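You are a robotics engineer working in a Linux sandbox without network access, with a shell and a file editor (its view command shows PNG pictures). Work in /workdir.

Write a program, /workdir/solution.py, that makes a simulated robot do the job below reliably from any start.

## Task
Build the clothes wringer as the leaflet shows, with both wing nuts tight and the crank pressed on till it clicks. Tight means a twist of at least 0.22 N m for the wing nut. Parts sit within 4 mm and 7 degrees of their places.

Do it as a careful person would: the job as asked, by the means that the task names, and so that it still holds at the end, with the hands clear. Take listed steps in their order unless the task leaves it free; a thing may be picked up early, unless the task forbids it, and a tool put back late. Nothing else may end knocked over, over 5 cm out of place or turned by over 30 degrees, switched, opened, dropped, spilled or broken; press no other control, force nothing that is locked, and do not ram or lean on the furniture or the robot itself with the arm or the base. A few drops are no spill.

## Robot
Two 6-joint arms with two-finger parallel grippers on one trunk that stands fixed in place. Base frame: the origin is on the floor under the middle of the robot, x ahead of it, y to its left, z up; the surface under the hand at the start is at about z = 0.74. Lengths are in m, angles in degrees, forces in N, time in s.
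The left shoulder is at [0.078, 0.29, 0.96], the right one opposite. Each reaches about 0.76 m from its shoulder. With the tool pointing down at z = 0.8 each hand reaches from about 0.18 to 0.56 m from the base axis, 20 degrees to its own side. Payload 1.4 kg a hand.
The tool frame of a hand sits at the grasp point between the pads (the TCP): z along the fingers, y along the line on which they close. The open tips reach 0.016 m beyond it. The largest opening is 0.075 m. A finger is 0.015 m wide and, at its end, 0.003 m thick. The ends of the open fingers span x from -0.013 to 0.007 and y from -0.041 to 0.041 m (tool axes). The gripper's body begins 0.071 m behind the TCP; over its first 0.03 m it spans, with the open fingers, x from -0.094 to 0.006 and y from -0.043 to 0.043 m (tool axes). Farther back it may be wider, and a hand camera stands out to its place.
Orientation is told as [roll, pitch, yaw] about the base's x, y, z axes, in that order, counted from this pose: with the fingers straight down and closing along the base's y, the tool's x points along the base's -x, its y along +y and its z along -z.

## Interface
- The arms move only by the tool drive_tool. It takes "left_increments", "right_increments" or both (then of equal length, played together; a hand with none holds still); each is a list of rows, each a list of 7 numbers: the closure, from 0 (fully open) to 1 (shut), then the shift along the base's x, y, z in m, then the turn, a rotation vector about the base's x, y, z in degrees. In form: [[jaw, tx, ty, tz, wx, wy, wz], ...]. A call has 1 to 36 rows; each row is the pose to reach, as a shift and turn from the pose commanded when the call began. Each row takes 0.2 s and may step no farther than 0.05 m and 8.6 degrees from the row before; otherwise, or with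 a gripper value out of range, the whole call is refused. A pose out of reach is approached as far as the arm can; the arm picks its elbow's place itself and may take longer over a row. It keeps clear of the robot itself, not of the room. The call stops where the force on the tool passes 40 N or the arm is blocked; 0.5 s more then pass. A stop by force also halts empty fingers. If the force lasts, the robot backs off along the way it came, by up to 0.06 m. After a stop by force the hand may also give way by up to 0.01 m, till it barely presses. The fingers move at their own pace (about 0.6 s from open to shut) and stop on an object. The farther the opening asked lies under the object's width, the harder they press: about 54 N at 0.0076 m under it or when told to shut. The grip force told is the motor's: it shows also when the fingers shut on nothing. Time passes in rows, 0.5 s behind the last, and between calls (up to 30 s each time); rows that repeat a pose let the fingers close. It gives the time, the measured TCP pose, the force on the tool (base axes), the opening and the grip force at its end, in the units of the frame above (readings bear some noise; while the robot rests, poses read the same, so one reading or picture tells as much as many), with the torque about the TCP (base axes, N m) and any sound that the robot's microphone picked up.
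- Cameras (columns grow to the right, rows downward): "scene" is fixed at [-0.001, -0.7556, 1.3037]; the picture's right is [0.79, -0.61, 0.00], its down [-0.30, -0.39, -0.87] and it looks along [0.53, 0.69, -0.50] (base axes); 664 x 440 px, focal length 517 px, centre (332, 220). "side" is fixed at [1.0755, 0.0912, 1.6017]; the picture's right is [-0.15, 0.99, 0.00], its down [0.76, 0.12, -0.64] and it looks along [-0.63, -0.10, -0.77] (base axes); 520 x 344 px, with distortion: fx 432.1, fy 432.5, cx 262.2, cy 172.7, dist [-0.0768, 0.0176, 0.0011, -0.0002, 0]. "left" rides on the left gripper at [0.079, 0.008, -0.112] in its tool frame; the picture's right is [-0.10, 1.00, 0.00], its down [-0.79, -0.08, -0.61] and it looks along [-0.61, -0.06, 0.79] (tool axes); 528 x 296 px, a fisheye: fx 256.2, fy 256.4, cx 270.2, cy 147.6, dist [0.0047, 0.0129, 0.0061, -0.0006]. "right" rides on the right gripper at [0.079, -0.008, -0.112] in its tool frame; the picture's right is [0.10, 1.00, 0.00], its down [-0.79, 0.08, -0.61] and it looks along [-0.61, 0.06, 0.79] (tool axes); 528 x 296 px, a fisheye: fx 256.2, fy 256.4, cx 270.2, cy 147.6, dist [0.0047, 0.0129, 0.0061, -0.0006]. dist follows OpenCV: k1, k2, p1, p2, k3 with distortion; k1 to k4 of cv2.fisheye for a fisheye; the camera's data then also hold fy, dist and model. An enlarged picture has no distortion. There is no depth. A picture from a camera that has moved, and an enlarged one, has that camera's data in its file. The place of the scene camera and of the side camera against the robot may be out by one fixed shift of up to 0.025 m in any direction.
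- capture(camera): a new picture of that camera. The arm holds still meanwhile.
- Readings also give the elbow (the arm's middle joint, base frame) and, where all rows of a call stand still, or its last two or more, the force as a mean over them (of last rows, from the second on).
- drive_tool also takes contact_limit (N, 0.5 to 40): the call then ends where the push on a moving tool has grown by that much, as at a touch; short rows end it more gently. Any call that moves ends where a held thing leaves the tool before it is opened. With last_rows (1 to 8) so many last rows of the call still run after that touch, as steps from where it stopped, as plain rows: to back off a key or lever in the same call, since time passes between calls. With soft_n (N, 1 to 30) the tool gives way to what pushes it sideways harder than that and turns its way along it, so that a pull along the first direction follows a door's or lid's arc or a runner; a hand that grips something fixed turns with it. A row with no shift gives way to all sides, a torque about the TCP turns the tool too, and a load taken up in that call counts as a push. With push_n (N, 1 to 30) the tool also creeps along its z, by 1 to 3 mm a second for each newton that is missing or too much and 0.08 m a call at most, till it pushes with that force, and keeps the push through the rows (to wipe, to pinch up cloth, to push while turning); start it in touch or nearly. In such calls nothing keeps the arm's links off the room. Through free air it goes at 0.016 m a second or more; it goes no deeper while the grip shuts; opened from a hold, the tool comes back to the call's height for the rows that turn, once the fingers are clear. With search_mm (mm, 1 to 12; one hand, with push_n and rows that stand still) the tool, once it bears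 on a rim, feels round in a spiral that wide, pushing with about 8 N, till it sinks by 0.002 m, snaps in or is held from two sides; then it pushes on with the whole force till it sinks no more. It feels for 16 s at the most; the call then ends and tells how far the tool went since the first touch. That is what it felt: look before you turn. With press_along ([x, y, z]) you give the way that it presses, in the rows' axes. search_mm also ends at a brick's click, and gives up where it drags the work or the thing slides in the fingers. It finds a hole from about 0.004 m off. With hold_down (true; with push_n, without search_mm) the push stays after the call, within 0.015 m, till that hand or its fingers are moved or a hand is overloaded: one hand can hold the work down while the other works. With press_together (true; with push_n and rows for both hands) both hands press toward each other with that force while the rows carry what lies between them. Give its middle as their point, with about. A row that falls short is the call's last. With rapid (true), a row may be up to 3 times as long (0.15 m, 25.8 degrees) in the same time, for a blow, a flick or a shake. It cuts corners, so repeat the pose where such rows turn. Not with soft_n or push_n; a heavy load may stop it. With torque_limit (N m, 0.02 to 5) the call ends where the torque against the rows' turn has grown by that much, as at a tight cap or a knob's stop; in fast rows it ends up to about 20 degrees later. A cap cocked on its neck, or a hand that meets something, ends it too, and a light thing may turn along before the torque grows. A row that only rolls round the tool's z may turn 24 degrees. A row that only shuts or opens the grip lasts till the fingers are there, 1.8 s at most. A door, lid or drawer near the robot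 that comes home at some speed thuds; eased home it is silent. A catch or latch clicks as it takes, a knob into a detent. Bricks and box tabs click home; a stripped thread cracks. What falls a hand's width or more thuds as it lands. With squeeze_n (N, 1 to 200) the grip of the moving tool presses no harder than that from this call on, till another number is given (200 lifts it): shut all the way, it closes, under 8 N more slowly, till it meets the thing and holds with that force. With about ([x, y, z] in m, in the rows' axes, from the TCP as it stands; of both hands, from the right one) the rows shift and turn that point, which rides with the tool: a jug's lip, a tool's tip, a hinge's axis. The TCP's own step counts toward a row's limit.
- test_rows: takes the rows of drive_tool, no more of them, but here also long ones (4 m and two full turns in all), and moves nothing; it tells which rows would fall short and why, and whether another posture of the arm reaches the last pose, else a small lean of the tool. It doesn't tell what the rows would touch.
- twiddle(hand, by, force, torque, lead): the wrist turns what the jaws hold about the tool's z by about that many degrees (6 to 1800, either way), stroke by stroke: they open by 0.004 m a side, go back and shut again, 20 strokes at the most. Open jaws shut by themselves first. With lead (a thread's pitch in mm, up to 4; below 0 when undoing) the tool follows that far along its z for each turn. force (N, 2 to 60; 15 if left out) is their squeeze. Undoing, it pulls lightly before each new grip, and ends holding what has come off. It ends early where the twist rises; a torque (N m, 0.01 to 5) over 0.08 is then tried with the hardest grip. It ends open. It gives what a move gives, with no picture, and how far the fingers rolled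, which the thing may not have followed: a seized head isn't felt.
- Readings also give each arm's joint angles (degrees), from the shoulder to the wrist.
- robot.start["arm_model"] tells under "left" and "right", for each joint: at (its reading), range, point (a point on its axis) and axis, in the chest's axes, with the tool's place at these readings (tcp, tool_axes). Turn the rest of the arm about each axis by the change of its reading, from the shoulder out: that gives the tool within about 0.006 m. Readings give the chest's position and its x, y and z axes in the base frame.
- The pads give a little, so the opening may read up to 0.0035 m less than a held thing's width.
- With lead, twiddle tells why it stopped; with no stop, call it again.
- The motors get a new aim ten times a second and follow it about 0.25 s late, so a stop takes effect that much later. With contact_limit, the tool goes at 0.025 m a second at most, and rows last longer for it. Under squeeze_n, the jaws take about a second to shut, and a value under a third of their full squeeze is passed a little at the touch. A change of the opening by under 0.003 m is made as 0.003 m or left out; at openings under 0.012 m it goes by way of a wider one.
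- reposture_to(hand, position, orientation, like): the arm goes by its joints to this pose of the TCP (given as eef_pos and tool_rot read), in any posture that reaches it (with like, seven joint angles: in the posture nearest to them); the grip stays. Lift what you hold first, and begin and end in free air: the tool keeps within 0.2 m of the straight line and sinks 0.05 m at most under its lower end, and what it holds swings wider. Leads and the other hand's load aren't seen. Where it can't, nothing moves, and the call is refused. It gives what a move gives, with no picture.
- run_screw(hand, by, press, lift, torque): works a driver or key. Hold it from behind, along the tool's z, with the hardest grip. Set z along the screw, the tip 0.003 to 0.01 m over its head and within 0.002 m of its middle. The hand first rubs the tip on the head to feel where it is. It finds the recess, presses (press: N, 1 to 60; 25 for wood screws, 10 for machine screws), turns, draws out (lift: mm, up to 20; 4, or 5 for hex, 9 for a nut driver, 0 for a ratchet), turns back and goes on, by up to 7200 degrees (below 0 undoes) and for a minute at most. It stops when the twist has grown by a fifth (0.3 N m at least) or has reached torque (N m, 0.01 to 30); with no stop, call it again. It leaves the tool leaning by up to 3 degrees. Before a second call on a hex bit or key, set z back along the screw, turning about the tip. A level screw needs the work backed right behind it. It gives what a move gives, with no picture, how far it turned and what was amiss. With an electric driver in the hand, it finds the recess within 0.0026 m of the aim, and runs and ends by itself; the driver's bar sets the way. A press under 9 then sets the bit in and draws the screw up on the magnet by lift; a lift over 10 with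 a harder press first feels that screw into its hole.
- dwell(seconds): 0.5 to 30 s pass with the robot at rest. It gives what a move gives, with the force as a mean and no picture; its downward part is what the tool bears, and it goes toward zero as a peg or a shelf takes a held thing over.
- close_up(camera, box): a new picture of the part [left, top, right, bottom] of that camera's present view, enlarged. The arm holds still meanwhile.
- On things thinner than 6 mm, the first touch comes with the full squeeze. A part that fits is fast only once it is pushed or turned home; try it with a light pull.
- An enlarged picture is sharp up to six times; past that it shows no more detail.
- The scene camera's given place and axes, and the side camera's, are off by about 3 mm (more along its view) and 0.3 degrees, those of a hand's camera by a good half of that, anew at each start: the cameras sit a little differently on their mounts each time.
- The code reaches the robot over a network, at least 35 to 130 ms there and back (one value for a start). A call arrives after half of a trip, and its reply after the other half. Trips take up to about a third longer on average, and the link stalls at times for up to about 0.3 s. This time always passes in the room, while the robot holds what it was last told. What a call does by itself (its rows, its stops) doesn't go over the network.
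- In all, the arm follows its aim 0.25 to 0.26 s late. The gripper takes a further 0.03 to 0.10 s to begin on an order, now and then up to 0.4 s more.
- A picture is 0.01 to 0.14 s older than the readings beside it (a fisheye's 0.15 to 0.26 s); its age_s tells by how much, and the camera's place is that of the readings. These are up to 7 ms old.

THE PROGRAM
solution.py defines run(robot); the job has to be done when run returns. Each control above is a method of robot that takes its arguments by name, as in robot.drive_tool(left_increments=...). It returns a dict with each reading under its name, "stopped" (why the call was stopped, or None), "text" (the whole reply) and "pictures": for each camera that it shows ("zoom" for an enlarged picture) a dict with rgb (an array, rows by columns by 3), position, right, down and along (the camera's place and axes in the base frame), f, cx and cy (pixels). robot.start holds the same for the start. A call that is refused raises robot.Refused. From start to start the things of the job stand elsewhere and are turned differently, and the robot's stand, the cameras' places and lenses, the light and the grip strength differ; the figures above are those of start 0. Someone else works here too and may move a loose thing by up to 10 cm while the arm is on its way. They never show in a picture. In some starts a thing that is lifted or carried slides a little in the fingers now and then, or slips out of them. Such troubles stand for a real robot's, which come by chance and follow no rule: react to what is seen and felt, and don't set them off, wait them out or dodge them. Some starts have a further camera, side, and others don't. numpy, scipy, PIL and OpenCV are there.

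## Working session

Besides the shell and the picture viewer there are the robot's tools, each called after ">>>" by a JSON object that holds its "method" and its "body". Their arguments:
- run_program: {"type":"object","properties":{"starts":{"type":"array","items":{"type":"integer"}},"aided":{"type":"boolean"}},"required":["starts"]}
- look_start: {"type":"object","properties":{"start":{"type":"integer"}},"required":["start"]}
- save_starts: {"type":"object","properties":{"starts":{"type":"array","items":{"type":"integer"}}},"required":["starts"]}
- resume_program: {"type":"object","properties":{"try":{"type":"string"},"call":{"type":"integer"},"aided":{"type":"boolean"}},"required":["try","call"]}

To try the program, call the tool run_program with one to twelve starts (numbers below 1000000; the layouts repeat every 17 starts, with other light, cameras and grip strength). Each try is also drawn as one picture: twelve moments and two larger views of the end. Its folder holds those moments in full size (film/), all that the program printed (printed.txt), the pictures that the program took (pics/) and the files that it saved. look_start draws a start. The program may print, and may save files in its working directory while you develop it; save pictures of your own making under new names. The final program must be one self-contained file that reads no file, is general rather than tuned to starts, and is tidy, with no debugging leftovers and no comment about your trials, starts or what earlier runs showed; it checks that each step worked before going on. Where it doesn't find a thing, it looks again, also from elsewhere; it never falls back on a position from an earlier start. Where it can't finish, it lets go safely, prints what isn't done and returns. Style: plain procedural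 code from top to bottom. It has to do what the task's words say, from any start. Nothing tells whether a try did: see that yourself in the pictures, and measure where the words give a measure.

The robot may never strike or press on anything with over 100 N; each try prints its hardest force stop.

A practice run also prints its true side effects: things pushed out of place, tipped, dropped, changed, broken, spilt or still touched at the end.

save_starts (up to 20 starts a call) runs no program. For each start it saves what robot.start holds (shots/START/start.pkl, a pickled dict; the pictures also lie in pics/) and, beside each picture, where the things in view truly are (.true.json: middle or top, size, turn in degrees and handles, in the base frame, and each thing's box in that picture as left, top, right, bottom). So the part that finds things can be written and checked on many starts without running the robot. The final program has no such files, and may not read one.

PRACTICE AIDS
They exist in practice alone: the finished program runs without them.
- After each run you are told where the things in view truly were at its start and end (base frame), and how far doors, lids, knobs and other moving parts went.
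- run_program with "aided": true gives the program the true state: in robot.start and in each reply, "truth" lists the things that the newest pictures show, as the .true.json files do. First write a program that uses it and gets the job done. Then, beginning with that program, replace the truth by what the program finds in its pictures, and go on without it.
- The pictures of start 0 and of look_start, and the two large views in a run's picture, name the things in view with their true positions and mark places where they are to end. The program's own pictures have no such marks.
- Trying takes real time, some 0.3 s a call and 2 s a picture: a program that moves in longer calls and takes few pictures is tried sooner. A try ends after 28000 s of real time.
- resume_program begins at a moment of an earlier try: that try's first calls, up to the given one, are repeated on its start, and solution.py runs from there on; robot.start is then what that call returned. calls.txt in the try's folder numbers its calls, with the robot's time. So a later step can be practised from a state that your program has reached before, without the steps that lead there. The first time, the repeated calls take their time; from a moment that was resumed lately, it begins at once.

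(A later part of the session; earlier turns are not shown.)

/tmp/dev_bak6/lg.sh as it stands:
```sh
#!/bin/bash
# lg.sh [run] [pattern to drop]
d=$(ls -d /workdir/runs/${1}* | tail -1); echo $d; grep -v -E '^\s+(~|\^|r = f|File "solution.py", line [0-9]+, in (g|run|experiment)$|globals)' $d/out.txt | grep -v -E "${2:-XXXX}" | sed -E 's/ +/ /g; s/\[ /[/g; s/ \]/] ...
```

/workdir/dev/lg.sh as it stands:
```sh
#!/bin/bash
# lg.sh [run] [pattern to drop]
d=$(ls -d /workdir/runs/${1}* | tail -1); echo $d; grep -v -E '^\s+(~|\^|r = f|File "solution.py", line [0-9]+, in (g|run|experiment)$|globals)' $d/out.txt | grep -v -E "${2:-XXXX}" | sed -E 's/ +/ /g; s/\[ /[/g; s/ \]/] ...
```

>>> {"method": "run_program", "body": {"starts": [34,35,36,37,38,39,40,41,42,43]}}

```text
start 34: the program ran to its end; ended at 777 s after 448 calls; force stops 0; side effects: none; picture: runs/042_start34/film.png
truly, at the start (base frame, m): wringer frame middle [0.555, 0.01, 0.843], turned -90.0 degrees; drip pan middle [0.555, -0.227, 0.759], turned 0.0 degrees; bottom bearing middle [0.428, 0.01, 0.758], turned 2.0 degrees; tall bearing middle [0.423, 0.156, 0.77], turned -90.0 degrees; pinned bearing middle [0.423, 0.098, 0.764], turned -90.0 degrees; coil spring middle [0.357, 0.084, 0.763], turned -55.0 degrees; feed board middle [0.495, 0.385, 0.761], turned 0.0 degrees; bottom bearing middle [0.334, 0.04, 0.758], turned -77.0 degrees; tall bearing middle [0.401, -0.138, 0.77], turned -56.0 degrees; pinned bearing middle [0.423, -0.078, 0.764], turned -90.0 degrees; coil spring middle [0.321, -0.039, 0.755], turned 87.0 degrees; feed board middle [0.495, -0.418, 0.761], turned 0.0 degrees; grey roller middle [0.493, 0.226, 0.77], turned -90.0 degrees; cream roller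 middle [0.495, 0.306, 0.77], turned -90.0 degrees; red bridge middle [0.537, -0.35, 0.762], turned -1.0 degrees; wing nut middle [0.36, 0.151, 0.756], turned -177.0 degrees
truly, at the end (base frame, m): wringer frame middle [0.555, 0.01, 0.843], turned -90.0 degrees; drip pan middle [0.555, 0.01, 0.764], turned 91.0 degrees; bottom bearing middle [0.626, 0.24, 0.762], turned -92.0 degrees; tall bearing middle [0.555, 0.135, 0.841], turned -90.0 degrees; pinned bearing middle [0.423, 0.098, 0.764], turned -90.0 degrees; coil spring middle [0.357, 0.084, 0.763], turned -55.0 degrees; feed board middle [0.495, 0.385, 0.761], turned 0.0 degrees; bottom bearing middle [0.555, -0.115, 0.821], turned -90.0 degrees; tall bearing middle [0.401, -0.138, 0.77], turned -55.0 degrees; pinned bearing middle [0.423, -0.078, 0.764], turned -90.0 degrees; coil spring middle [0.321, -0.039, 0.755], turned 87.0 degrees; feed board middle [0.495, -0.418, 0.761], turned 0.0 degrees; grey roller middle [0.554, -0.004, 0.824], turned 6.0 degrees; cream roller middle [0.495, 0.306, 0.77], turned -90.0 degrees; red bridge middle [0.537, -0.35, 0.762], turned -1.0 degrees; wing nut middle [0.363, 0.151, 0.755], turned -177.0 degrees

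start 35: the program ran to its end; ended at 1221 s after 729 calls; force stops 0; side effects: none; picture: runs/042_start35/film.png
truly, at the start (base frame, m): wringer frame middle [0.555, -0.04, 0.843], turned -90.0 degrees; drip pan middle [0.557, -0.278, 0.759], turned 0.0 degrees; bottom bearing middle [0.393, 0.053, 0.758], turned 102.0 degrees; tall bearing middle [0.423, 0.106, 0.77], turned -90.0 degrees; pinned bearing middle [0.314, -0.076, 0.76], turned 96.0 degrees; coil spring middle [0.307, -0.026, 0.748], turned -90.0 degrees; feed board middle [0.495, 0.335, 0.761], turned 0.0 degrees; bottom bearing middle [0.444, -0.073, 0.758], turned -48.0 degrees; tall bearing middle [0.446, -0.184, 0.77], turned -27.0 degrees; pinned bearing middle [0.423, -0.128, 0.764], turned -90.0 degrees; coil spring middle [0.378, -0.003, 0.763], turned 145.0 degrees; feed board middle [0.497, -0.469, 0.761], turned 0.0 degrees; grey roller middle [0.493, 0.176, 0.77], turned -90.0 degrees; cream roller middle [0.495, 0.256, 0.77], turned -90.0 degrees; red bridge middle [0.497, -0.386, 0.762], turned 0.0 degrees; wing nut middle [0.323, 0.066, 0.748], turned 46.0 degrees
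truly, at the end (base frame, m): wringer frame middle [0.555, -0.04, 0.843], turned -90.0 degrees; drip pan middle [0.555, -0.039, 0.764], turned 90.0 degrees; bottom bearing middle [0.555, 0.085, 0.82], turned 90.0 degrees; tall bearing middle [0.555, 0.085, 0.853], turned -90.0 degrees; pinned bearing middle [0.555, -0.165, 0.891], turned -89.0 degrees; coil spring middle [0.555, -0.164, 0.909], turned -66.0 degrees; feed board middle [0.495, 0.335, 0.761], turned 0.0 degrees; bottom bearing middle [0.555, -0.165, 0.82], turned -90.0 degrees; tall bearing middle [0.556, -0.166, 0.853], turned -90.0 degrees; pinned bearing middle [0.555, 0.085, 0.891], turned -90.0 degrees; coil spring middle [0.555, 0.085, 0.909], turned -169.0 degrees; feed board middle [0.497, -0.469, 0.761], turned 0.0 degrees; grey roller middle [0.556, -0.053, 0.83], turned 0.0 degrees; cream roller middle [0.555, -0.039, 0.875], turned -180.0 degrees; red bridge middle [0.554, -0.039, 0.931], turned 90.0 degrees; wing nut middle [0.323, 0.066, 0.748], turned 46.0 degrees

start 36: the program ran to its end; ended at 12090 s after 5317 calls; force stops 0; side effects: none; picture: runs/042_start36/film.png
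truly, at the start (base frame, m): wringer frame middle [0.605, 0.06, 0.843], turned -90.0 degrees; drip pan middle [0.605, -0.177, 0.759], turned 0.0 degrees; bottom bearing middle [0.486, 0.042, 0.758], turned 123.0 degrees; tall bearing middle [0.492, 0.174, 0.77], turned 5.0 degrees; pinned bearing middle [0.383, -0.029, 0.764], turned 163.0 degrees; coil spring middle [0.385, 0.031, 0.763], turned 145.0 degrees; feed board middle [0.545, 0.435, 0.761], turned 0.0 degrees; bottom bearing middle [0.367, 0.08, 0.755], turned -157.0 degrees; tall bearing middle [0.473, -0.086, 0.77], turned -90.0 degrees; pinned bearing middle [0.473, -0.028, 0.764], turned -90.0 degrees; coil spring middle [0.427, 0.026, 0.763], turned 105.0 degrees; feed board middle [0.545, -0.368, 0.761], turned 0.0 degrees; grey roller middle [0.543, 0.276, 0.77], turned -90.0 degrees; cream roller middle [0.545, 0.356, 0.77], turned -90.0 degrees; red bridge middle [0.545, -0.285, 0.762], turned 0.0 degrees; wing nut middle [0.421, 0.163, 0.756], turned 138.0 degrees
truly, at the end (base frame, m): wringer frame middle [0.605, 0.06, 0.843], turned -90.0 degrees; drip pan middle [0.604, 0.06, 0.764], turned 90.0 degrees; bottom bearing middle [0.606, 0.185, 0.82], turned 90.0 degrees; tall bearing middle [0.606, -0.065, 0.853], turned -90.0 degrees; pinned bearing middle [0.605, 0.185, 0.891], turned -90.0 degrees; coil spring middle [0.606, 0.186, 0.909], turned 157.0 degrees; feed board middle [0.661, 0.059, 0.843], turned -90.0 degrees; bottom bearing middle [0.606, -0.066, 0.82], turned 90.0 degrees; tall bearing middle [0.606, 0.185, 0.853], turned -90.0 degrees; pinned bearing middle [0.605, -0.064, 0.891], turned -90.0 degrees; coil spring middle [0.606, -0.065, 0.909], turned 68.0 degrees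; feed board middle [0.545, -0.368, 0.761], turned 0.0 degrees; grey roller middle [0.606, 0.046, 0.83], turned 0.0 degrees; cream roller middle [0.605, 0.061, 0.875], turned 180.0 degrees; red bridge middle [0.604, 0.061, 0.931], turned 90.0 degrees; wing nut middle [0.626, -0.065, 0.947], turned 72.0 degrees

start 37: the program ran to its end; ended at 3172 s after 1405 calls; force stops 0; side effects: none; picture: runs/042_start37/film.png
truly, at the start (base frame, m): wringer frame middle [0.555, 0.01, 0.843], turned -90.0 degrees; drip pan middle [0.555, -0.233, 0.759], turned -1.0 degrees; bottom bearing middle [0.366, -0.072, 0.758], turned 174.0 degrees; tall bearing middle [0.423, 0.156, 0.77], turned -90.0 degrees; pinned bearing middle [0.423, 0.098, 0.764], turned -90.0 degrees; coil spring middle [0.374, 0.013, 0.763], turned -165.0 degrees; feed board middle [0.495, 0.385, 0.761], turned 0.0 degrees; bottom bearing middle [0.423, -0.02, 0.758], turned -90.0 degrees; tall bearing middle [0.423, -0.136, 0.77], turned -90.0 degrees; pinned bearing middle [0.423, -0.078, 0.764], turned -90.0 degrees; coil spring middle [0.352, 0.081, 0.763], turned 43.0 degrees; feed board middle [0.491, -0.423, 0.761], turned -1.0 degrees; grey roller middle [0.493, 0.226, 0.77], turned -90.0 degrees; cream roller middle [0.495, 0.306, 0.77], turned -90.0 degrees; red bridge middle [0.493, -0.34, 0.762], turned -1.0 degrees; wing nut middle [0.333, 0.139, 0.756], turned 125.0 degrees
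truly, at the end (base frame, m): wringer frame middle [0.555, 0.01, 0.843], turned -90.0 degrees; drip pan middle [0.556, 0.009, 0.764], turned 90.0 degrees; bottom bearing middle [0.555, -0.115, 0.82], turned 90.0 degrees; tall bearing middle [0.555, -0.115, 0.853], turned -90.0 degrees; pinned bearing middle [0.555, 0.135, 0.891], turned -90.0 degrees; coil spring middle [0.555, -0.116, 0.909], turned -112.0 degrees; feed board middle [0.495, 0.385, 0.761], turned 0.0 degrees; bottom bearing middle [0.555, 0.135, 0.82], turned -90.0 degrees; tall bearing middle [0.555, 0.136, 0.853], turned -90.0 degrees; pinned bearing middle [0.555, -0.116, 0.891], turned -90.0 degrees; coil spring middle [0.554, 0.135, 0.909], turned 23.0 degrees; feed board middle [0.491, -0.423, 0.761], turned -1.0 degrees; grey roller middle [0.554, -0.002, 0.83], turned 0.0 degrees; cream roller middle [0.554, 0.013, 0.875], turned -180.0 degrees; red bridge middle [0.554, 0.011, 0.931], turned 90.0 degrees; wing nut middle [0.535, 0.135, 0.953], turned 60.0 degrees

start 38: the program ran to its end; ended at 1211 s after 713 calls; force stops 0; side effects: none; picture: runs/042_start38/film.png
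truly, at the start (base frame, m): wringer frame middle [0.555, -0.09, 0.843], turned -90.0 degrees; drip pan middle [0.555, -0.327, 0.759], turned 0.0 degrees; bottom bearing middle [0.323, -0.128, 0.756], turned -107.0 degrees; tall bearing middle [0.423, 0.056, 0.77], turned -90.0 degrees; pinned bearing middle [0.423, -0.002, 0.764], turned -90.0 degrees; coil spring middle [0.444, -0.052, 0.763], turned -12.0 degrees; feed board middle [0.495, 0.285, 0.761], turned 0.0 degrees; bottom bearing middle [0.371, -0.05, 0.758], turned 75.0 degrees; tall bearing middle [0.423, -0.236, 0.77], turned -90.0 degrees; pinned bearing middle [0.423, -0.178, 0.764], turned -90.0 degrees; coil spring middle [0.315, -0.054, 0.755], turned 22.0 degrees; feed board middle [0.495, -0.518, 0.761], turned 0.0 degrees; grey roller middle [0.493, 0.126, 0.77], turned -90.0 degrees; cream roller middle [0.495, 0.206, 0.77], turned -90.0 degrees; red bridge middle [0.495, -0.435, 0.762], turned 0.0 degrees; wing nut middle [0.354, 0.02, 0.758], turned -90.0 degrees
truly, at the end (base frame, m): wringer frame middle [0.555, -0.09, 0.843], turned -90.0 degrees; drip pan middle [0.555, -0.091, 0.764], turned 90.0 degrees; bottom bearing middle [0.554, -0.216, 0.82], turned -90.0 degrees; tall bearing middle [0.555, 0.035, 0.853], turned -90.0 degrees; pinned bearing middle [0.555, 0.035, 0.891], turned -90.0 degrees; coil spring middle [0.556, -0.215, 0.909], turned -24.0 degrees; feed board middle [0.495, 0.285, 0.761], turned 0.0 degrees; bottom bearing middle [0.554, 0.035, 0.82], turned 90.0 degrees; tall bearing middle [0.556, -0.215, 0.853], turned -90.0 degrees; pinned bearing middle [0.555, -0.215, 0.891], turned -89.0 degrees; coil spring middle [0.556, 0.035, 0.909], turned 112.0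 degrees; feed board middle [0.495, -0.518, 0.761], turned 0.0 degrees; grey roller middle [0.555, -0.103, 0.83], turned 0.0 degrees; cream roller middle [0.555, -0.09, 0.875], turned -180.0 degrees; red bridge middle [0.554, -0.089, 0.931], turned 90.0 degrees; wing nut middle [0.534, 0.035, 0.947], turned -15.0 degrees

start 39: the program ran to its end; ended at 445 s after 225 calls; force stops 0; side effects: none; picture: runs/042_start39/film.png
truly, at the start (base frame, m): wringer frame middle [0.455, 0.01, 0.843], turned -90.0 degrees; drip pan middle [0.455, -0.227, 0.759], turned 0.0 degrees; bottom bearing middle [0.343, 0.033, 0.758], turned 13.0 degrees; tall bearing middle [0.323, 0.156, 0.77], turned -90.0 degrees; pinned bearing middle [0.3, 0.093, 0.764], turned -69.0 degrees; coil spring middle [0.291, -0.036, 0.763], turned 52.0 degrees; feed board middle [0.395, 0.385, 0.761], turned 0.0 degrees; bottom bearing middle [0.215, 0.046, 0.754], turned 21.0 degrees; tall bearing middle [0.347, -0.111, 0.77], turned -178.0 degrees; pinned bearing middle [0.227, -0.042, 0.761], turned 108.0 degrees; coil spring middle [0.301, 0.012, 0.763], turned -155.0 degrees; feed board middle [0.395, -0.418, 0.761], turned 0.0 degrees; grey roller middle [0.393, 0.226, 0.77], turned -90.0 degrees; cream roller middle [0.395, 0.306, 0.77], turned -90.0 degrees; red bridge middle [0.395, -0.335, 0.762], turned 0.0 degrees; wing nut middle [0.251, 0.147, 0.755], turned 172.0 degrees
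truly, at the end (base frame, m): wringer frame middle [0.455, 0.01, 0.843], turned -90.0 degrees; drip pan middle [0.456, 0.009, 0.764], turned 90.0 degrees; bottom bearing middle [0.455, 0.135, 0.82], turned 91.0 degrees; tall bearing middle [0.323, 0.156, 0.77], turned -90.0 degrees; pinned bearing middle [0.3, 0.093, 0.764], turned -69.0 degrees; coil spring middle [0.291, -0.036, 0.763], turned 52.0 degrees; feed board middle [0.395, 0.385, 0.761], turned 0.0 degrees; bottom bearing middle [0.215, 0.046, 0.754], turned 21.0 degrees; tall bearing middle [0.347, -0.111, 0.77], turned -178.0 degrees; pinned bearing middle [0.227, -0.042, 0.761], turned 108.0 degrees; coil spring middle [0.301, 0.012, 0.763], turned -155.0 degrees; feed board middle [0.395, -0.418, 0.761], turned 0.0 degrees; grey roller middle [0.393, 0.226, 0.77], turned -90.0 degrees; cream roller middle [0.395, 0.306, 0.77], turned -90.0 degrees; red bridge middle [0.395, -0.335, 0.762], turned 0.0 degrees; wing nut middle [0.251, 0.147, 0.755], turned 172.0 degrees

start 40: the program ran to its end; ended at 1192 s after 721 calls; force stops 0; side effects: none; picture: runs/042_start40/film.png
truly, at the start (base frame, m): wringer frame middle [0.505, -0.09, 0.843], turned -90.0 degrees; drip pan middle [0.505, -0.327, 0.759], turned 0.0 degrees; bottom bearing middle [0.359, -0.071, 0.758], turned -71.0 degrees; tall bearing middle [0.373, 0.056, 0.77], turned -90.0 degrees; pinned bearing middle [0.348, -0.005, 0.764], turned 3.0 degrees; coil spring middle [0.261, -0.085, 0.755], turned -125.0 degrees; feed board middle [0.445, 0.285, 0.761], turned 0.0 degrees; bottom bearing middle [0.313, -0.152, 0.758], turned 106.0 degrees; tall bearing middle [0.373, -0.236, 0.77], turned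 -90.0 degrees; pinned bearing middle [0.373, -0.178, 0.764], turned -90.0 degrees; coil spring middle [0.417, -0.041, 0.755], turned 35.0 degrees; feed board middle [0.445, -0.518, 0.761], turned 0.0 degrees; grey roller middle [0.443, 0.126, 0.77], turned -90.0 degrees; cream roller middle [0.445, 0.206, 0.77], turned -90.0 degrees; red bridge middle [0.445, -0.435, 0.762], turned 0.0 degrees; wing nut middle [0.28, 0.05, 0.756], turned -123.0 degrees
truly, at the end (base frame, m): wringer frame middle [0.505, -0.09, 0.843], turned -90.0 degrees; drip pan middle [0.505, -0.089, 0.764], turned -89.0 degrees; bottom bearing middle [0.505, 0.036, 0.82], turned -90.0 degrees; tall bearing middle [0.505, 0.036, 0.853], turned -90.0 degrees; pinned bearing middle [0.505, 0.035, 0.891], turned 90.0 degrees; coil spring middle [0.506, 0.036, 0.909], turned -48.0 degrees; feed board middle [0.445, 0.285, 0.761], turned 0.0 degrees; bottom bearing middle [0.504, -0.215, 0.82], turned 90.0 degrees; tall bearing middle [0.505, -0.215, 0.853], turned -90.0 degrees; pinned bearing middle [0.505, -0.215, 0.891], turned -89.0 degrees; coil spring middle [0.504, -0.215, 0.909], turned 175.0 degrees; feed board middle [0.445, -0.518, 0.761], turned 0.0 degrees; grey roller middle [0.504, -0.103, 0.83], turned 0.0 degrees; cream roller middle [0.504, -0.089, 0.875], turned 180.0 degrees; red bridge middle [0.504, -0.09, 0.931], turned 90.0 degrees; wing nut middle [0.265, 0.068, 0.747], turned 176.0 degrees

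start 41: the program ran to its end; ended at 4917 s after 2192 calls; force stops 0; side effects: wr nut0 on the floor; picture: runs/042_start41/film.png
truly, at the start (base frame, m): wringer frame middle [0.605, -0.04, 0.843], turned -90.0 degrees; drip pan middle [0.605, -0.277, 0.759], turned 0.0 degrees; bottom bearing middle [0.45, 0.005, 0.758], turned -64.0 degrees; tall bearing middle [0.473, 0.106, 0.77], turned -90.0 degrees; pinned bearing middle [0.477, -0.074, 0.764], turned -79.0 degrees; coil spring middle [0.472, 0.054, 0.763], turned 129.0 degrees; feed board middle [0.545, 0.335, 0.761], turned 0.0 degrees; bottom bearing middle [0.363, -0.11, 0.75], turned -6.0 degrees; tall bearing middle [0.473, -0.186, 0.77], turned -90.0 degrees; pinned bearing middle [0.462, -0.133, 0.764], turned 119.0 degrees; coil spring middle [0.425, -0.081, 0.763], turned -154.0 degrees; feed board middle [0.545, -0.468, 0.761], turned 0.0 degrees; grey roller middle [0.543, 0.176, 0.77], turned -90.0 degrees; cream roller middle [0.545, 0.256, 0.77], turned -90.0 degrees; red bridge middle [0.545, -0.385, 0.762], turned 0.0 degrees; wing nut middle [0.416, 0.105, 0.756], turned 51.0 degrees
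truly, at the end (base frame, m): wringer frame middle [0.605, -0.04, 0.843], turned -90.0 degrees; drip pan middle [0.605, -0.039, 0.764], turned 89.0 degrees; bottom bearing middle [0.605, 0.085, 0.82], turned -90.0 degrees; tall bearing middle [0.605, 0.086, 0.853], turned -90.0 degrees; pinned bearing middle [0.605, 0.085, 0.891], turned -90.0 degrees; coil spring middle [0.606, 0.086, 0.909], turned 174.0 degrees; feed board middle [0.545, 0.335, 0.761], turned 0.0 degrees; bottom bearing middle [0.605, -0.165, 0.82], turned -90.0 degrees; tall bearing middle [0.606, -0.165, 0.853], turned -90.0 degrees; pinned bearing middle [0.605, -0.165, 0.891], turned 90.0 degrees; coil spring middle [0.605, -0.164, 0.909], turned 130.0 degrees; feed board middle [0.545, -0.468, 0.761], turned 0.0 degrees; grey roller middle [0.605, -0.052, 0.83], turned 0.0 degrees; cream roller middle [0.605, -0.039, 0.875], turned -180.0 degrees; red bridge middle [0.606, -0.04, 0.931], turned 90.0 degrees; wing nut middle [-0.549, -1.169, 0.007], turned -179.0 degrees

start 42: the program ran to its end; ended at 1286 s after 716 calls; force stops 0; side effects: none; picture: runs/042_start42/film.png
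truly, at the start (base frame, m): wringer frame middle [0.555, 0.11, 0.843], turned -90.0 degrees; drip pan middle [0.558, -0.135, 0.759], turned -1.0 degrees; bottom bearing middle [0.423, 0.14, 0.758], turned -90.0 degrees; tall bearing middle [0.39, 0.249, 0.77], turned 96.0 degrees; pinned bearing middle [0.423, 0.198, 0.764], turned -90.0 degrees; coil spring middle [0.338, 0.054, 0.763], turned -120.0 degrees; feed board middle [0.495, 0.485, 0.761], turned 0.0 degrees; bottom bearing middle [0.423, 0.08, 0.758], turned -90.0 degrees; tall bearing middle [0.423, -0.036, 0.77], turned -90.0 degrees; pinned bearing middle [0.316, 0.155, 0.761], turned 111.0 degrees; coil spring middle [0.301, 0.092, 0.748], turned -87.0 degrees; feed board middle [0.493, -0.324, 0.761], turned -1.0 degrees; grey roller middle [0.493, 0.326, 0.77], turned -90.0 degrees; cream roller middle [0.495, 0.406, 0.77], turned -90.0 degrees; red bridge middle [0.495, -0.241, 0.762], turned -1.0 degrees; wing nut middle [0.323, 0.221, 0.748], turned 174.0 degrees
truly, at the end (base frame, m): wringer frame middle [0.555, 0.11, 0.843], turned -90.0 degrees; drip pan middle [0.555, 0.11, 0.764], turned 90.0 degrees; bottom bearing middle [0.555, 0.235, 0.82], turned -90.0 degrees; tall bearing middle [0.555, -0.014, 0.853], turned 90.0 degrees; pinned bearing middle [0.554, 0.236, 0.891], turned -90.0 degrees; coil spring middle [0.554, 0.236, 0.909], turned -22.0 degrees; feed board middle [0.495, 0.485, 0.761], turned 0.0 degrees; bottom bearing middle [0.555, -0.015, 0.82], turned -90.0 degrees; tall bearing middle [0.555, 0.236, 0.853], turned -90.0 degrees; pinned bearing middle [0.555, -0.014, 0.891], turned -90.0 degrees; coil spring middle [0.555, -0.015, 0.909], turned -66.0 degrees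; feed board middle [0.493, -0.324, 0.761], turned -1.0 degrees; grey roller middle [0.554, 0.098, 0.83], turned 0.0 degrees; cream roller middle [0.554, 0.11, 0.875], turned -180.0 degrees; red bridge middle [0.555, 0.11, 0.931], turned 90.0 degrees; wing nut middle [0.323, 0.222, 0.748], turned 174.0 degrees

start 43: the program ran to its end; ended at 2164 s after 1211 calls; force stops 0; side effects: none; picture: runs/042_start43/film.png
truly, at the start (base frame, m): wringer frame middle [0.455, -0.04, 0.843], turned -90.0 degrees; drip pan middle [0.455, -0.277, 0.759], turned 0.0 degrees; bottom bearing middle [0.231, -0.035, 0.758], turned -66.0 degrees; tall bearing middle [0.323, 0.106, 0.77], turned -90.0 degrees; pinned bearing middle [0.323, 0.048, 0.764], turned -90.0 degrees; coil spring middle [0.205, 0.015, 0.748], turned -90.0 degrees; feed board middle [0.395, 0.335, 0.761], turned 0.0 degrees; bottom bearing middle [0.358, -0.071, 0.755], turned 0.0 degrees; tall bearing middle [0.323, -0.186, 0.77], turned -90.0 degrees; pinned bearing middle [0.351, -0.128, 0.761], turned 97.0 degrees; coil spring middle [0.245, -0.114, 0.763], turned -72.0 degrees; feed board middle [0.395, -0.468, 0.761], turned 0.0 degrees; grey roller middle [0.393, 0.176, 0.77], turned -90.0 degrees; cream roller middle [0.395, 0.256, 0.77], turned -90.0 degrees; red bridge middle [0.368, -0.377, 0.762], turned 3.0 degrees; wing nut middle [0.255, 0.108, 0.756], turned -54.0 degrees
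truly, at the end (base frame, m): wringer frame middle [0.455, -0.04, 0.843], turned -90.0 degrees; drip pan middle [0.456, -0.039, 0.764], turned 90.0 degrees; bottom bearing middle [0.455, 0.085, 0.82], turned 90.0 degrees; tall bearing middle [0.455, 0.085, 0.853], turned -90.0 degrees; pinned bearing middle [0.455, -0.165, 0.891], turned -90.0 degrees; coil spring middle [0.455, -0.165, 0.909], turned -68.0 degrees; feed board middle [0.51, -0.041, 0.843], turned -90.0 degrees; bottom bearing middle [0.455, -0.166, 0.82], turned -90.0 degrees; tall bearing middle [0.455, -0.165, 0.853], turned -90.0 degrees; pinned bearing middle [0.454, 0.085, 0.891], turned 91.0 degrees; coil spring middle [0.455, 0.086, 0.909], turned 22.0 degrees; feed board middle [0.598, 0.361, 0.751], turned 162.0 degrees; grey roller middle [0.454, -0.053, 0.83], turned -180.0 degrees; cream roller middle [0.454, -0.04, 0.875], turned -180.0 degrees; red bridge middle [0.455, -0.04, 0.931], turned 90.0 degrees; wing nut middle [0.434, 0.085, 0.947], turned -114.0 degrees
```

```bash
cd /workdir; pkill -f "free -m"; sort -k3 -n /tmp/mem.txt | tail -1; for s in 34 35 36 37 38 39 40 41 42 43; do echo "=== $s"; grep -E "^[a-zA-Z]|END" runs/042_start$s/out.txt | cut -c1-150 | uniq -c | head -24; done
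```

```text
Mem:            3984        2236        1502          13         484        1747
=== 34
      4 grey roller: the grey roller sits amiss
      1 tall bearing: the tall bearing sits amiss
      7 tall bearing: no grip on the tall bearing is in reach
      1 Giving up: the tall bearing could not be fitted
      1 Not done: tall bearing, tall bearing, cream roller, pinned bearing, pinned bearing, spring, spring, bridge, wing nut, wing nut, feed board, feed board
      1 [448 777s] END wall 1449 cpu 247
=== 35
      8 wing nut: no grip on the wing nut is in reach
      1 Giving up: the wing nut could not be fitted
      1 Not done: wing nut, feed board, feed board, crank
      1 [729 1221s] END wall 2286 cpu 309
=== 36
      1 wing nut: the wing nut was missed by the fingers, which shut to 0 mm
      1 wing nut: the left arm was stopped: stopped in row 8 (left hand): the held thing left the tool; the commanded pose is now the measured one
      1 wing nut: the wing nut has slipped out of the fingers
      1 wing nut: the wing nut was missed by the fingers, which shut to 0 mm
      1 wing nut: the wing nut was missed by the fingers, which shut to 11 mm
      1 wing nut: the wing nut was missed by the fingers, which shut to 13 mm
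      1 wing nut: the wing nut is not where it was
      1 wing nut: the right arm fell short of its goal
      1 wing nut: the wing nut is not tight
      1 feed board: the feed board is not in its seat
      1 Giving up: the feed board could not be fitted
      1 Not done: feed board, feed board, crank
      1 [5317 12090s] END wall 14739 cpu 4403
=== 37
      1 spring: the right arm fell short of its goal
      1 bridge: the bridge does not go in
      1 wing nut: the right arm was stopped: stopped in row 15 (right hand): the held thing left the tool; the commanded pose is now the measured one
      1 wing nut: the wing nut has slipped out of the fingers
      1 wing nut: the wing nut is not in its seat
      1 wing nut: the wing nut was missed by the fingers, which shut to 13 mm
      2 wing nut: the wing nut is not where it was
      1 wing nut: the wing nut was missed by the fingers, which shut to 14 mm
      1 wing nut: the wing nut sits amiss
      1 Giving up: the wing nut could not be fitted
      1 Not done: wing nut, wing nut, feed board, feed board, crank
      1 [1405 3172s] END wall 4902 cpu 1399
=== 38
      1 drip pan: the right arm was stopped: stopped in row 6 (right hand): the held thing left the tool; the commanded pose is now the measured one
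      1 drip pan: the drip pan has slipped out of the fingers
      1 wing nut: the wing nut was missed by the fingers, which shut to 23 mm
      7 wing nut: no grip on the wing nut is in reach
      1 Giving up: the wing nut could not be fitted
      1 Not done: wing nut, feed board, feed board, crank
      1 [713 1211s] END wall 2277 cpu 304
=== 39
      8 bottom bearing: the bottom bearing is not where it was
      1 Giving up: the bottom bearing could not be fitted
      1 Not done: bottom bearing, grey roller, tall bearing, tall bearing, cream roller, pinned bearing, pinned bearing, spring, spring, bridge, wing nut, win
      1 [225 445s] END wall 801 cpu 148
=== 40
      1 wing nut: the wing nut was missed by the fingers, which shut to 17 mm
      7 wing nut: no grip on the wing nut is in reach
      1 Giving up: the wing nut could not be fitted
      1 Not done: wing nut, feed board, feed board, crank
      1 [721 1192s] END wall 2231 cpu 320
=== 41
      3 bridge: the bridge does not go in
      1 bridge: the left arm was stopped: a pose was out of reach
      1 bridge: the bridge does not go in
      2 wing nut: the wing nut was missed by the fingers, which shut to 9 mm
      1 wing nut: the wing nut has slipped out of the fingers
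      5 wing nut: the wing nut is not where it was
      1 Giving up: the wing nut could not be fitted
      1 Not done: wing nut, feed board, feed board, crank
      1 [2192 4917s] END wall 7604 cpu 1972
=== 42
      8 wing nut: no grip on the wing nut is in reach
      1 Giving up: the wing nut could not be fitted
      1 Not done: wing nut, feed board, feed board, crank
      1 [716 1286s] END wall 2287 cpu 318
=== 43
      2 wing nut: the wing nut was missed by the fingers, which shut to 23 mm
      1 wing nut: the wing nut was missed by the fingers, which shut to 18 mm
      1 wing nut: the wing nut was missed by the fingers, which shut to 3 mm
      3 wing nut: the wing nut is not where it was
      1 wing nut: the left arm was stopped: stopped in row 16 (left hand): the held thing left the tool; the commanded pose is now the measured one
      1 wing nut: the wing nut has slipped out of the fingers
      1 feed board: the left arm was stopped: a pose was out of reach
      1 feed board: no clear way for the left arm
      1 feed board: the feed board is not seen in the hand
      8 feed board: no grip on the feed board is in reach
      1 Giving up: the feed board could not be fitted
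      1 Not done: feed board, crank
      1 [1211 2164s] END wall 3957 cpu 523
```

```bash
cd /workdir
for s in 38 40; do dev/lg.sh 042_start$s " fit | settle |STROKE|swing|ended|sits True" | sed -n '/CK bridge/,$p' | cut -c1-170 | head -50; done
```

```text
[483 800s] == CK bridge wall 1480 cpu 240
[484 808s] TAKE l wing nut [-200.9 113.8 16.8] w4 tilt50 yaw-88 [14.4 0. 20.4]
[493 824s] took 2.9 [0.9 -0. 0.6] [0. 0. 0.]
[495 826s] INSERT l wing nut [-20.7 126. 198.] h4 tilt53 yaw10
[499 832s] M l L26 [-24.6 123. 223.2] [-1.7 5.6 -1.2] v [1.9] F [-4. 3. -1.]
[501 838s] M r UNSEEN L26 [-24.2 123.1 223.6] [-1.8 5.5 -1.2] v [1.9] F [-2. 2. -1.]
[502 838s] M r L26 [-24.9 123. 223.6] [-1.1 -1.4 -0.9] v [1.1] F [-2. 2. -1.]
[505 841s] M rl L12 [-20.3 126.9 212.2] [-0.3 -0.4 0.] v [0.8] F [0. 1. 1.]
[508 844s] M rl L12 [-21.2 126.2 211.2] [0.2 -0.4 0.3] v [0.7] F [0. -0. 1.]
[511 847s] M rl L4 [-20.4 126.2 203.3] [0.2 -0.5 0.4] v [0.7] F [-1. -0. 4.]
[514 853s] caught True [-1.1 0.4 0.3] [-0.02 -0.07 0.05]
[518 856s] M rl L4 [-20.3 126.3 202.7] [0.3 -0.2 -0.5] v [1.] F 
[658 1127s] STOPPED stopped in row 3 (left hand): the torque grew by the amount asked; the commanded pose is now the measured one
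[660 1130s] STOPPED stopped in row 5 (left hand): the torque grew by the amount asked; the commanded pose is now the measured one
[665 1135s] == CK wing nut wall 2198 cpu 287
[666 1140s] TAKE r wing nut [-193.5 -145.9 13.1] w36 tilt6 yaw117 [0. 4.5 10.5]
wing nut: the wing nut was missed by the fingers, which shut to 23 mm
[676 1154s] RECOVER
[680 1160s] SEARCH
wing nut: no grip on the wing nut is in reach
[685 1171s] RECOVER
wing nut: no grip on the wing nut is in reach
[689 1180s] RECOVER
wing nut: no grip on the wing nut is in reach
[693 1184s] RECOVER
wing nut: no grip on the wing nut is in reach
[697 1189s] RECOVER
wing nut: no grip on the wing nut is in reach
[701 1193s] RECOVER
wing nut: no grip on the wing nut is in reach
[705 1198s] RECOVER
wing nut: no grip on the wing nut is in reach
Giving up: the wing nut could not be fitted
Not done: wing nut, feed board, feed board, crank
[713 1211s] END wall 2277 cpu 304
[500 796s] == CK bridge wall 1509 cpu 247
[500 796s] TAKE l wing nut [-202.7 -108.9 17.8] w4 tilt49 yaw-89 [14.4 0. 20.4]
[509 816s] took 2.9 [-2.1 -0. 1.3] [0. 0.6 0.]
[511 818s] INSERT l wing nut [-20.7 126. 198.] h4 tilt59 yaw12
[515 823s] M l L26 [-23.8 127.2 224.3] [0.8 -7.2 1.] v [2.] F [-1. 0. 1.]
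[517 828s] M r NOFRAME L26 [-23.7 127.5 224.] [0.9 -7.2 1.1] v [1.9] F [-0. -0. 1.]
[518 828s] M r L26 [-26.6 127.5 224.3] [0.8 -7. 1.3] v [0.9] F [-0. -0. 1.]
[521 832s] M rl L12 [-21. 125.4 212.] [0.2 -0.2 -0.] v [0.8] F [-0. -1. 0.]
[524 835s] M rl L4 [-20. 126.1 205.] [0.2 -0.8 0.2] v [0.7] F [-1. -1. 2.]
[527 841s] caught True [-0.6 0. 1.] [0.06 -0.02 0.04]
[531 844s] M rl L4 [-20.2 126. 203.6] [0.1 0.1 -0.4] v [0.9] F 
[664 1109s] STOPPED stopped in row 3 (left hand): the torque grew by the amount asked; the commanded pose is now the measured one
[668 1114s] STOPPED stopped in row 5 (left hand): the torque grew by the amount asked; the commanded pose is now the measured one
[674 1120s] == CK wing nut wall 2144 cpu 299
[674 1120s] TAKE l wing nut [-226.8 143.9 17.] w36 tilt25 yaw126 [0. 2.6 11.6]
wing nut: the wing nut was missed by the fingers, which shut to 17 mm
[686 1142s] RECOVER
[690 1148s] SEARCH
wing nut: no grip on the wing nut is in reach
[694 1154s] RECOVER
wing nut: no grip on the wing nut is in reach
[698 1162s] RECOVER
wing nut: no grip on the wing nut is in reach
[702 1167s] RECOVER
wing nut: no grip on the wing nut is in reach
[706 1171s] RECOVER
wing nut: no grip on the wing nut is in reach
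[710 1176s] RECOVER
wing nut: no grip on the wing nut is in reach
[714 1180s] RECOVER
wing nut: no grip on the wing nut is in reach
Giving up: the wing nut could not be fitted
Not done: wing nut, feed board, feed board, crank
[721 1192s] END wall 2231 cpu 320
```

```bash
cd /workdir; dev/lg.sh 042_start38 "XXX" | awk -F'[][ ]' '$2>=665 && $2<=686' | cut -c1-150; cat dev/ov.py; python3 dev/ov.py 042_start38 3 0.8 666-685
```

```text
[665 1135s] == CK wing nut wall 2198 cpu 287
[666 1140s] TAKE r wing nut [-193.5 -145.9 13.1] w36 tilt6 yaw117 [0. 4.5 10.5]
[669 1144s] fit r wing nut 0.70 n147 x14 e36 [-3.9 -2. 3.8] [10.5 3.4 -1.2]
[671 1147s] fit r wing nut 0.70 n147 x3 e40 [0. -1.1 -0.4] [1.1 0.4 -0.2]
[673 1149s] fit r wing nut 0.66 n148 x2 e34 [-0.2 0.7 -0.7] [0.6 0.3 -0.1]
[676 1154s] RECOVER
[680 1160s] fit l frame 0.67 n77 x1 e19 [1.9 0.8 -0.] [0.1 0.1 0.1]
[680 1160s] SEARCH
[683 1166s] fit r frame 0.82 n36 x27 e5 [-0.6 11.3 2.3] [0.1 -0.2 0.1]
[683 1166s] fit r frame 0.78 n110 x0 e40 BOLD [0.3 -0.6 1.5] [-0.1 -0.1 -0.2]
[685 1171s] fit r frame 0.70 n111 x3 e31 [-1.4 1. -0.4] [-0.4 0.5 0.4]
[685 1171s] RECOVER
# ov.py RUN ncols scale n n1-n2 ... (prefix r: raw picture; f: film) -> v/s.png
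import sys;sys.path.insert(0,'/workdir/dev')
from tools import *
d=rundir(sys.argv[1] if sys.argv[1]!='last' else '');nc=int(sys.argv[2]);sc=float(sys.argv[3]);ims=[];G=None
have=sorted(int(os.path.basename(f)[:4]) for f in glob.glob(d+'/ov/*.jpg'))
for a in sys.argv[4:]:
    if a[0]=='f': ims.append(cv2.imread(sorted(glob.glob(d+'/film/*'))[int(a[1:])]));continue
    raw=a[0]=='r';a=a.lstrip('r');lo,hi=(map(int,a.split('-')) if '-' in a else (int(a),int(a)))
    for n in have:
        if lo<=n<=hi:
            if raw:
                G=G or everything();im=G['undump'](d+'/st/%04d.pkl'%n)['views'][0].rgb[:,:,::-1].copy();cv2.putText(im,str(n),(3,14),0,.5,(0,0,255),1)
            else: im=cv2.imread(d+'/ov/%04d.jpg'%n)
            ims.append(im)
tile([cv2.resize(i,None,fx=sc,fy=sc,interpolation=cv2.INTER_AREA if sc<1 else cv2.INTER_CUBIC) for i in ims],nc)
```

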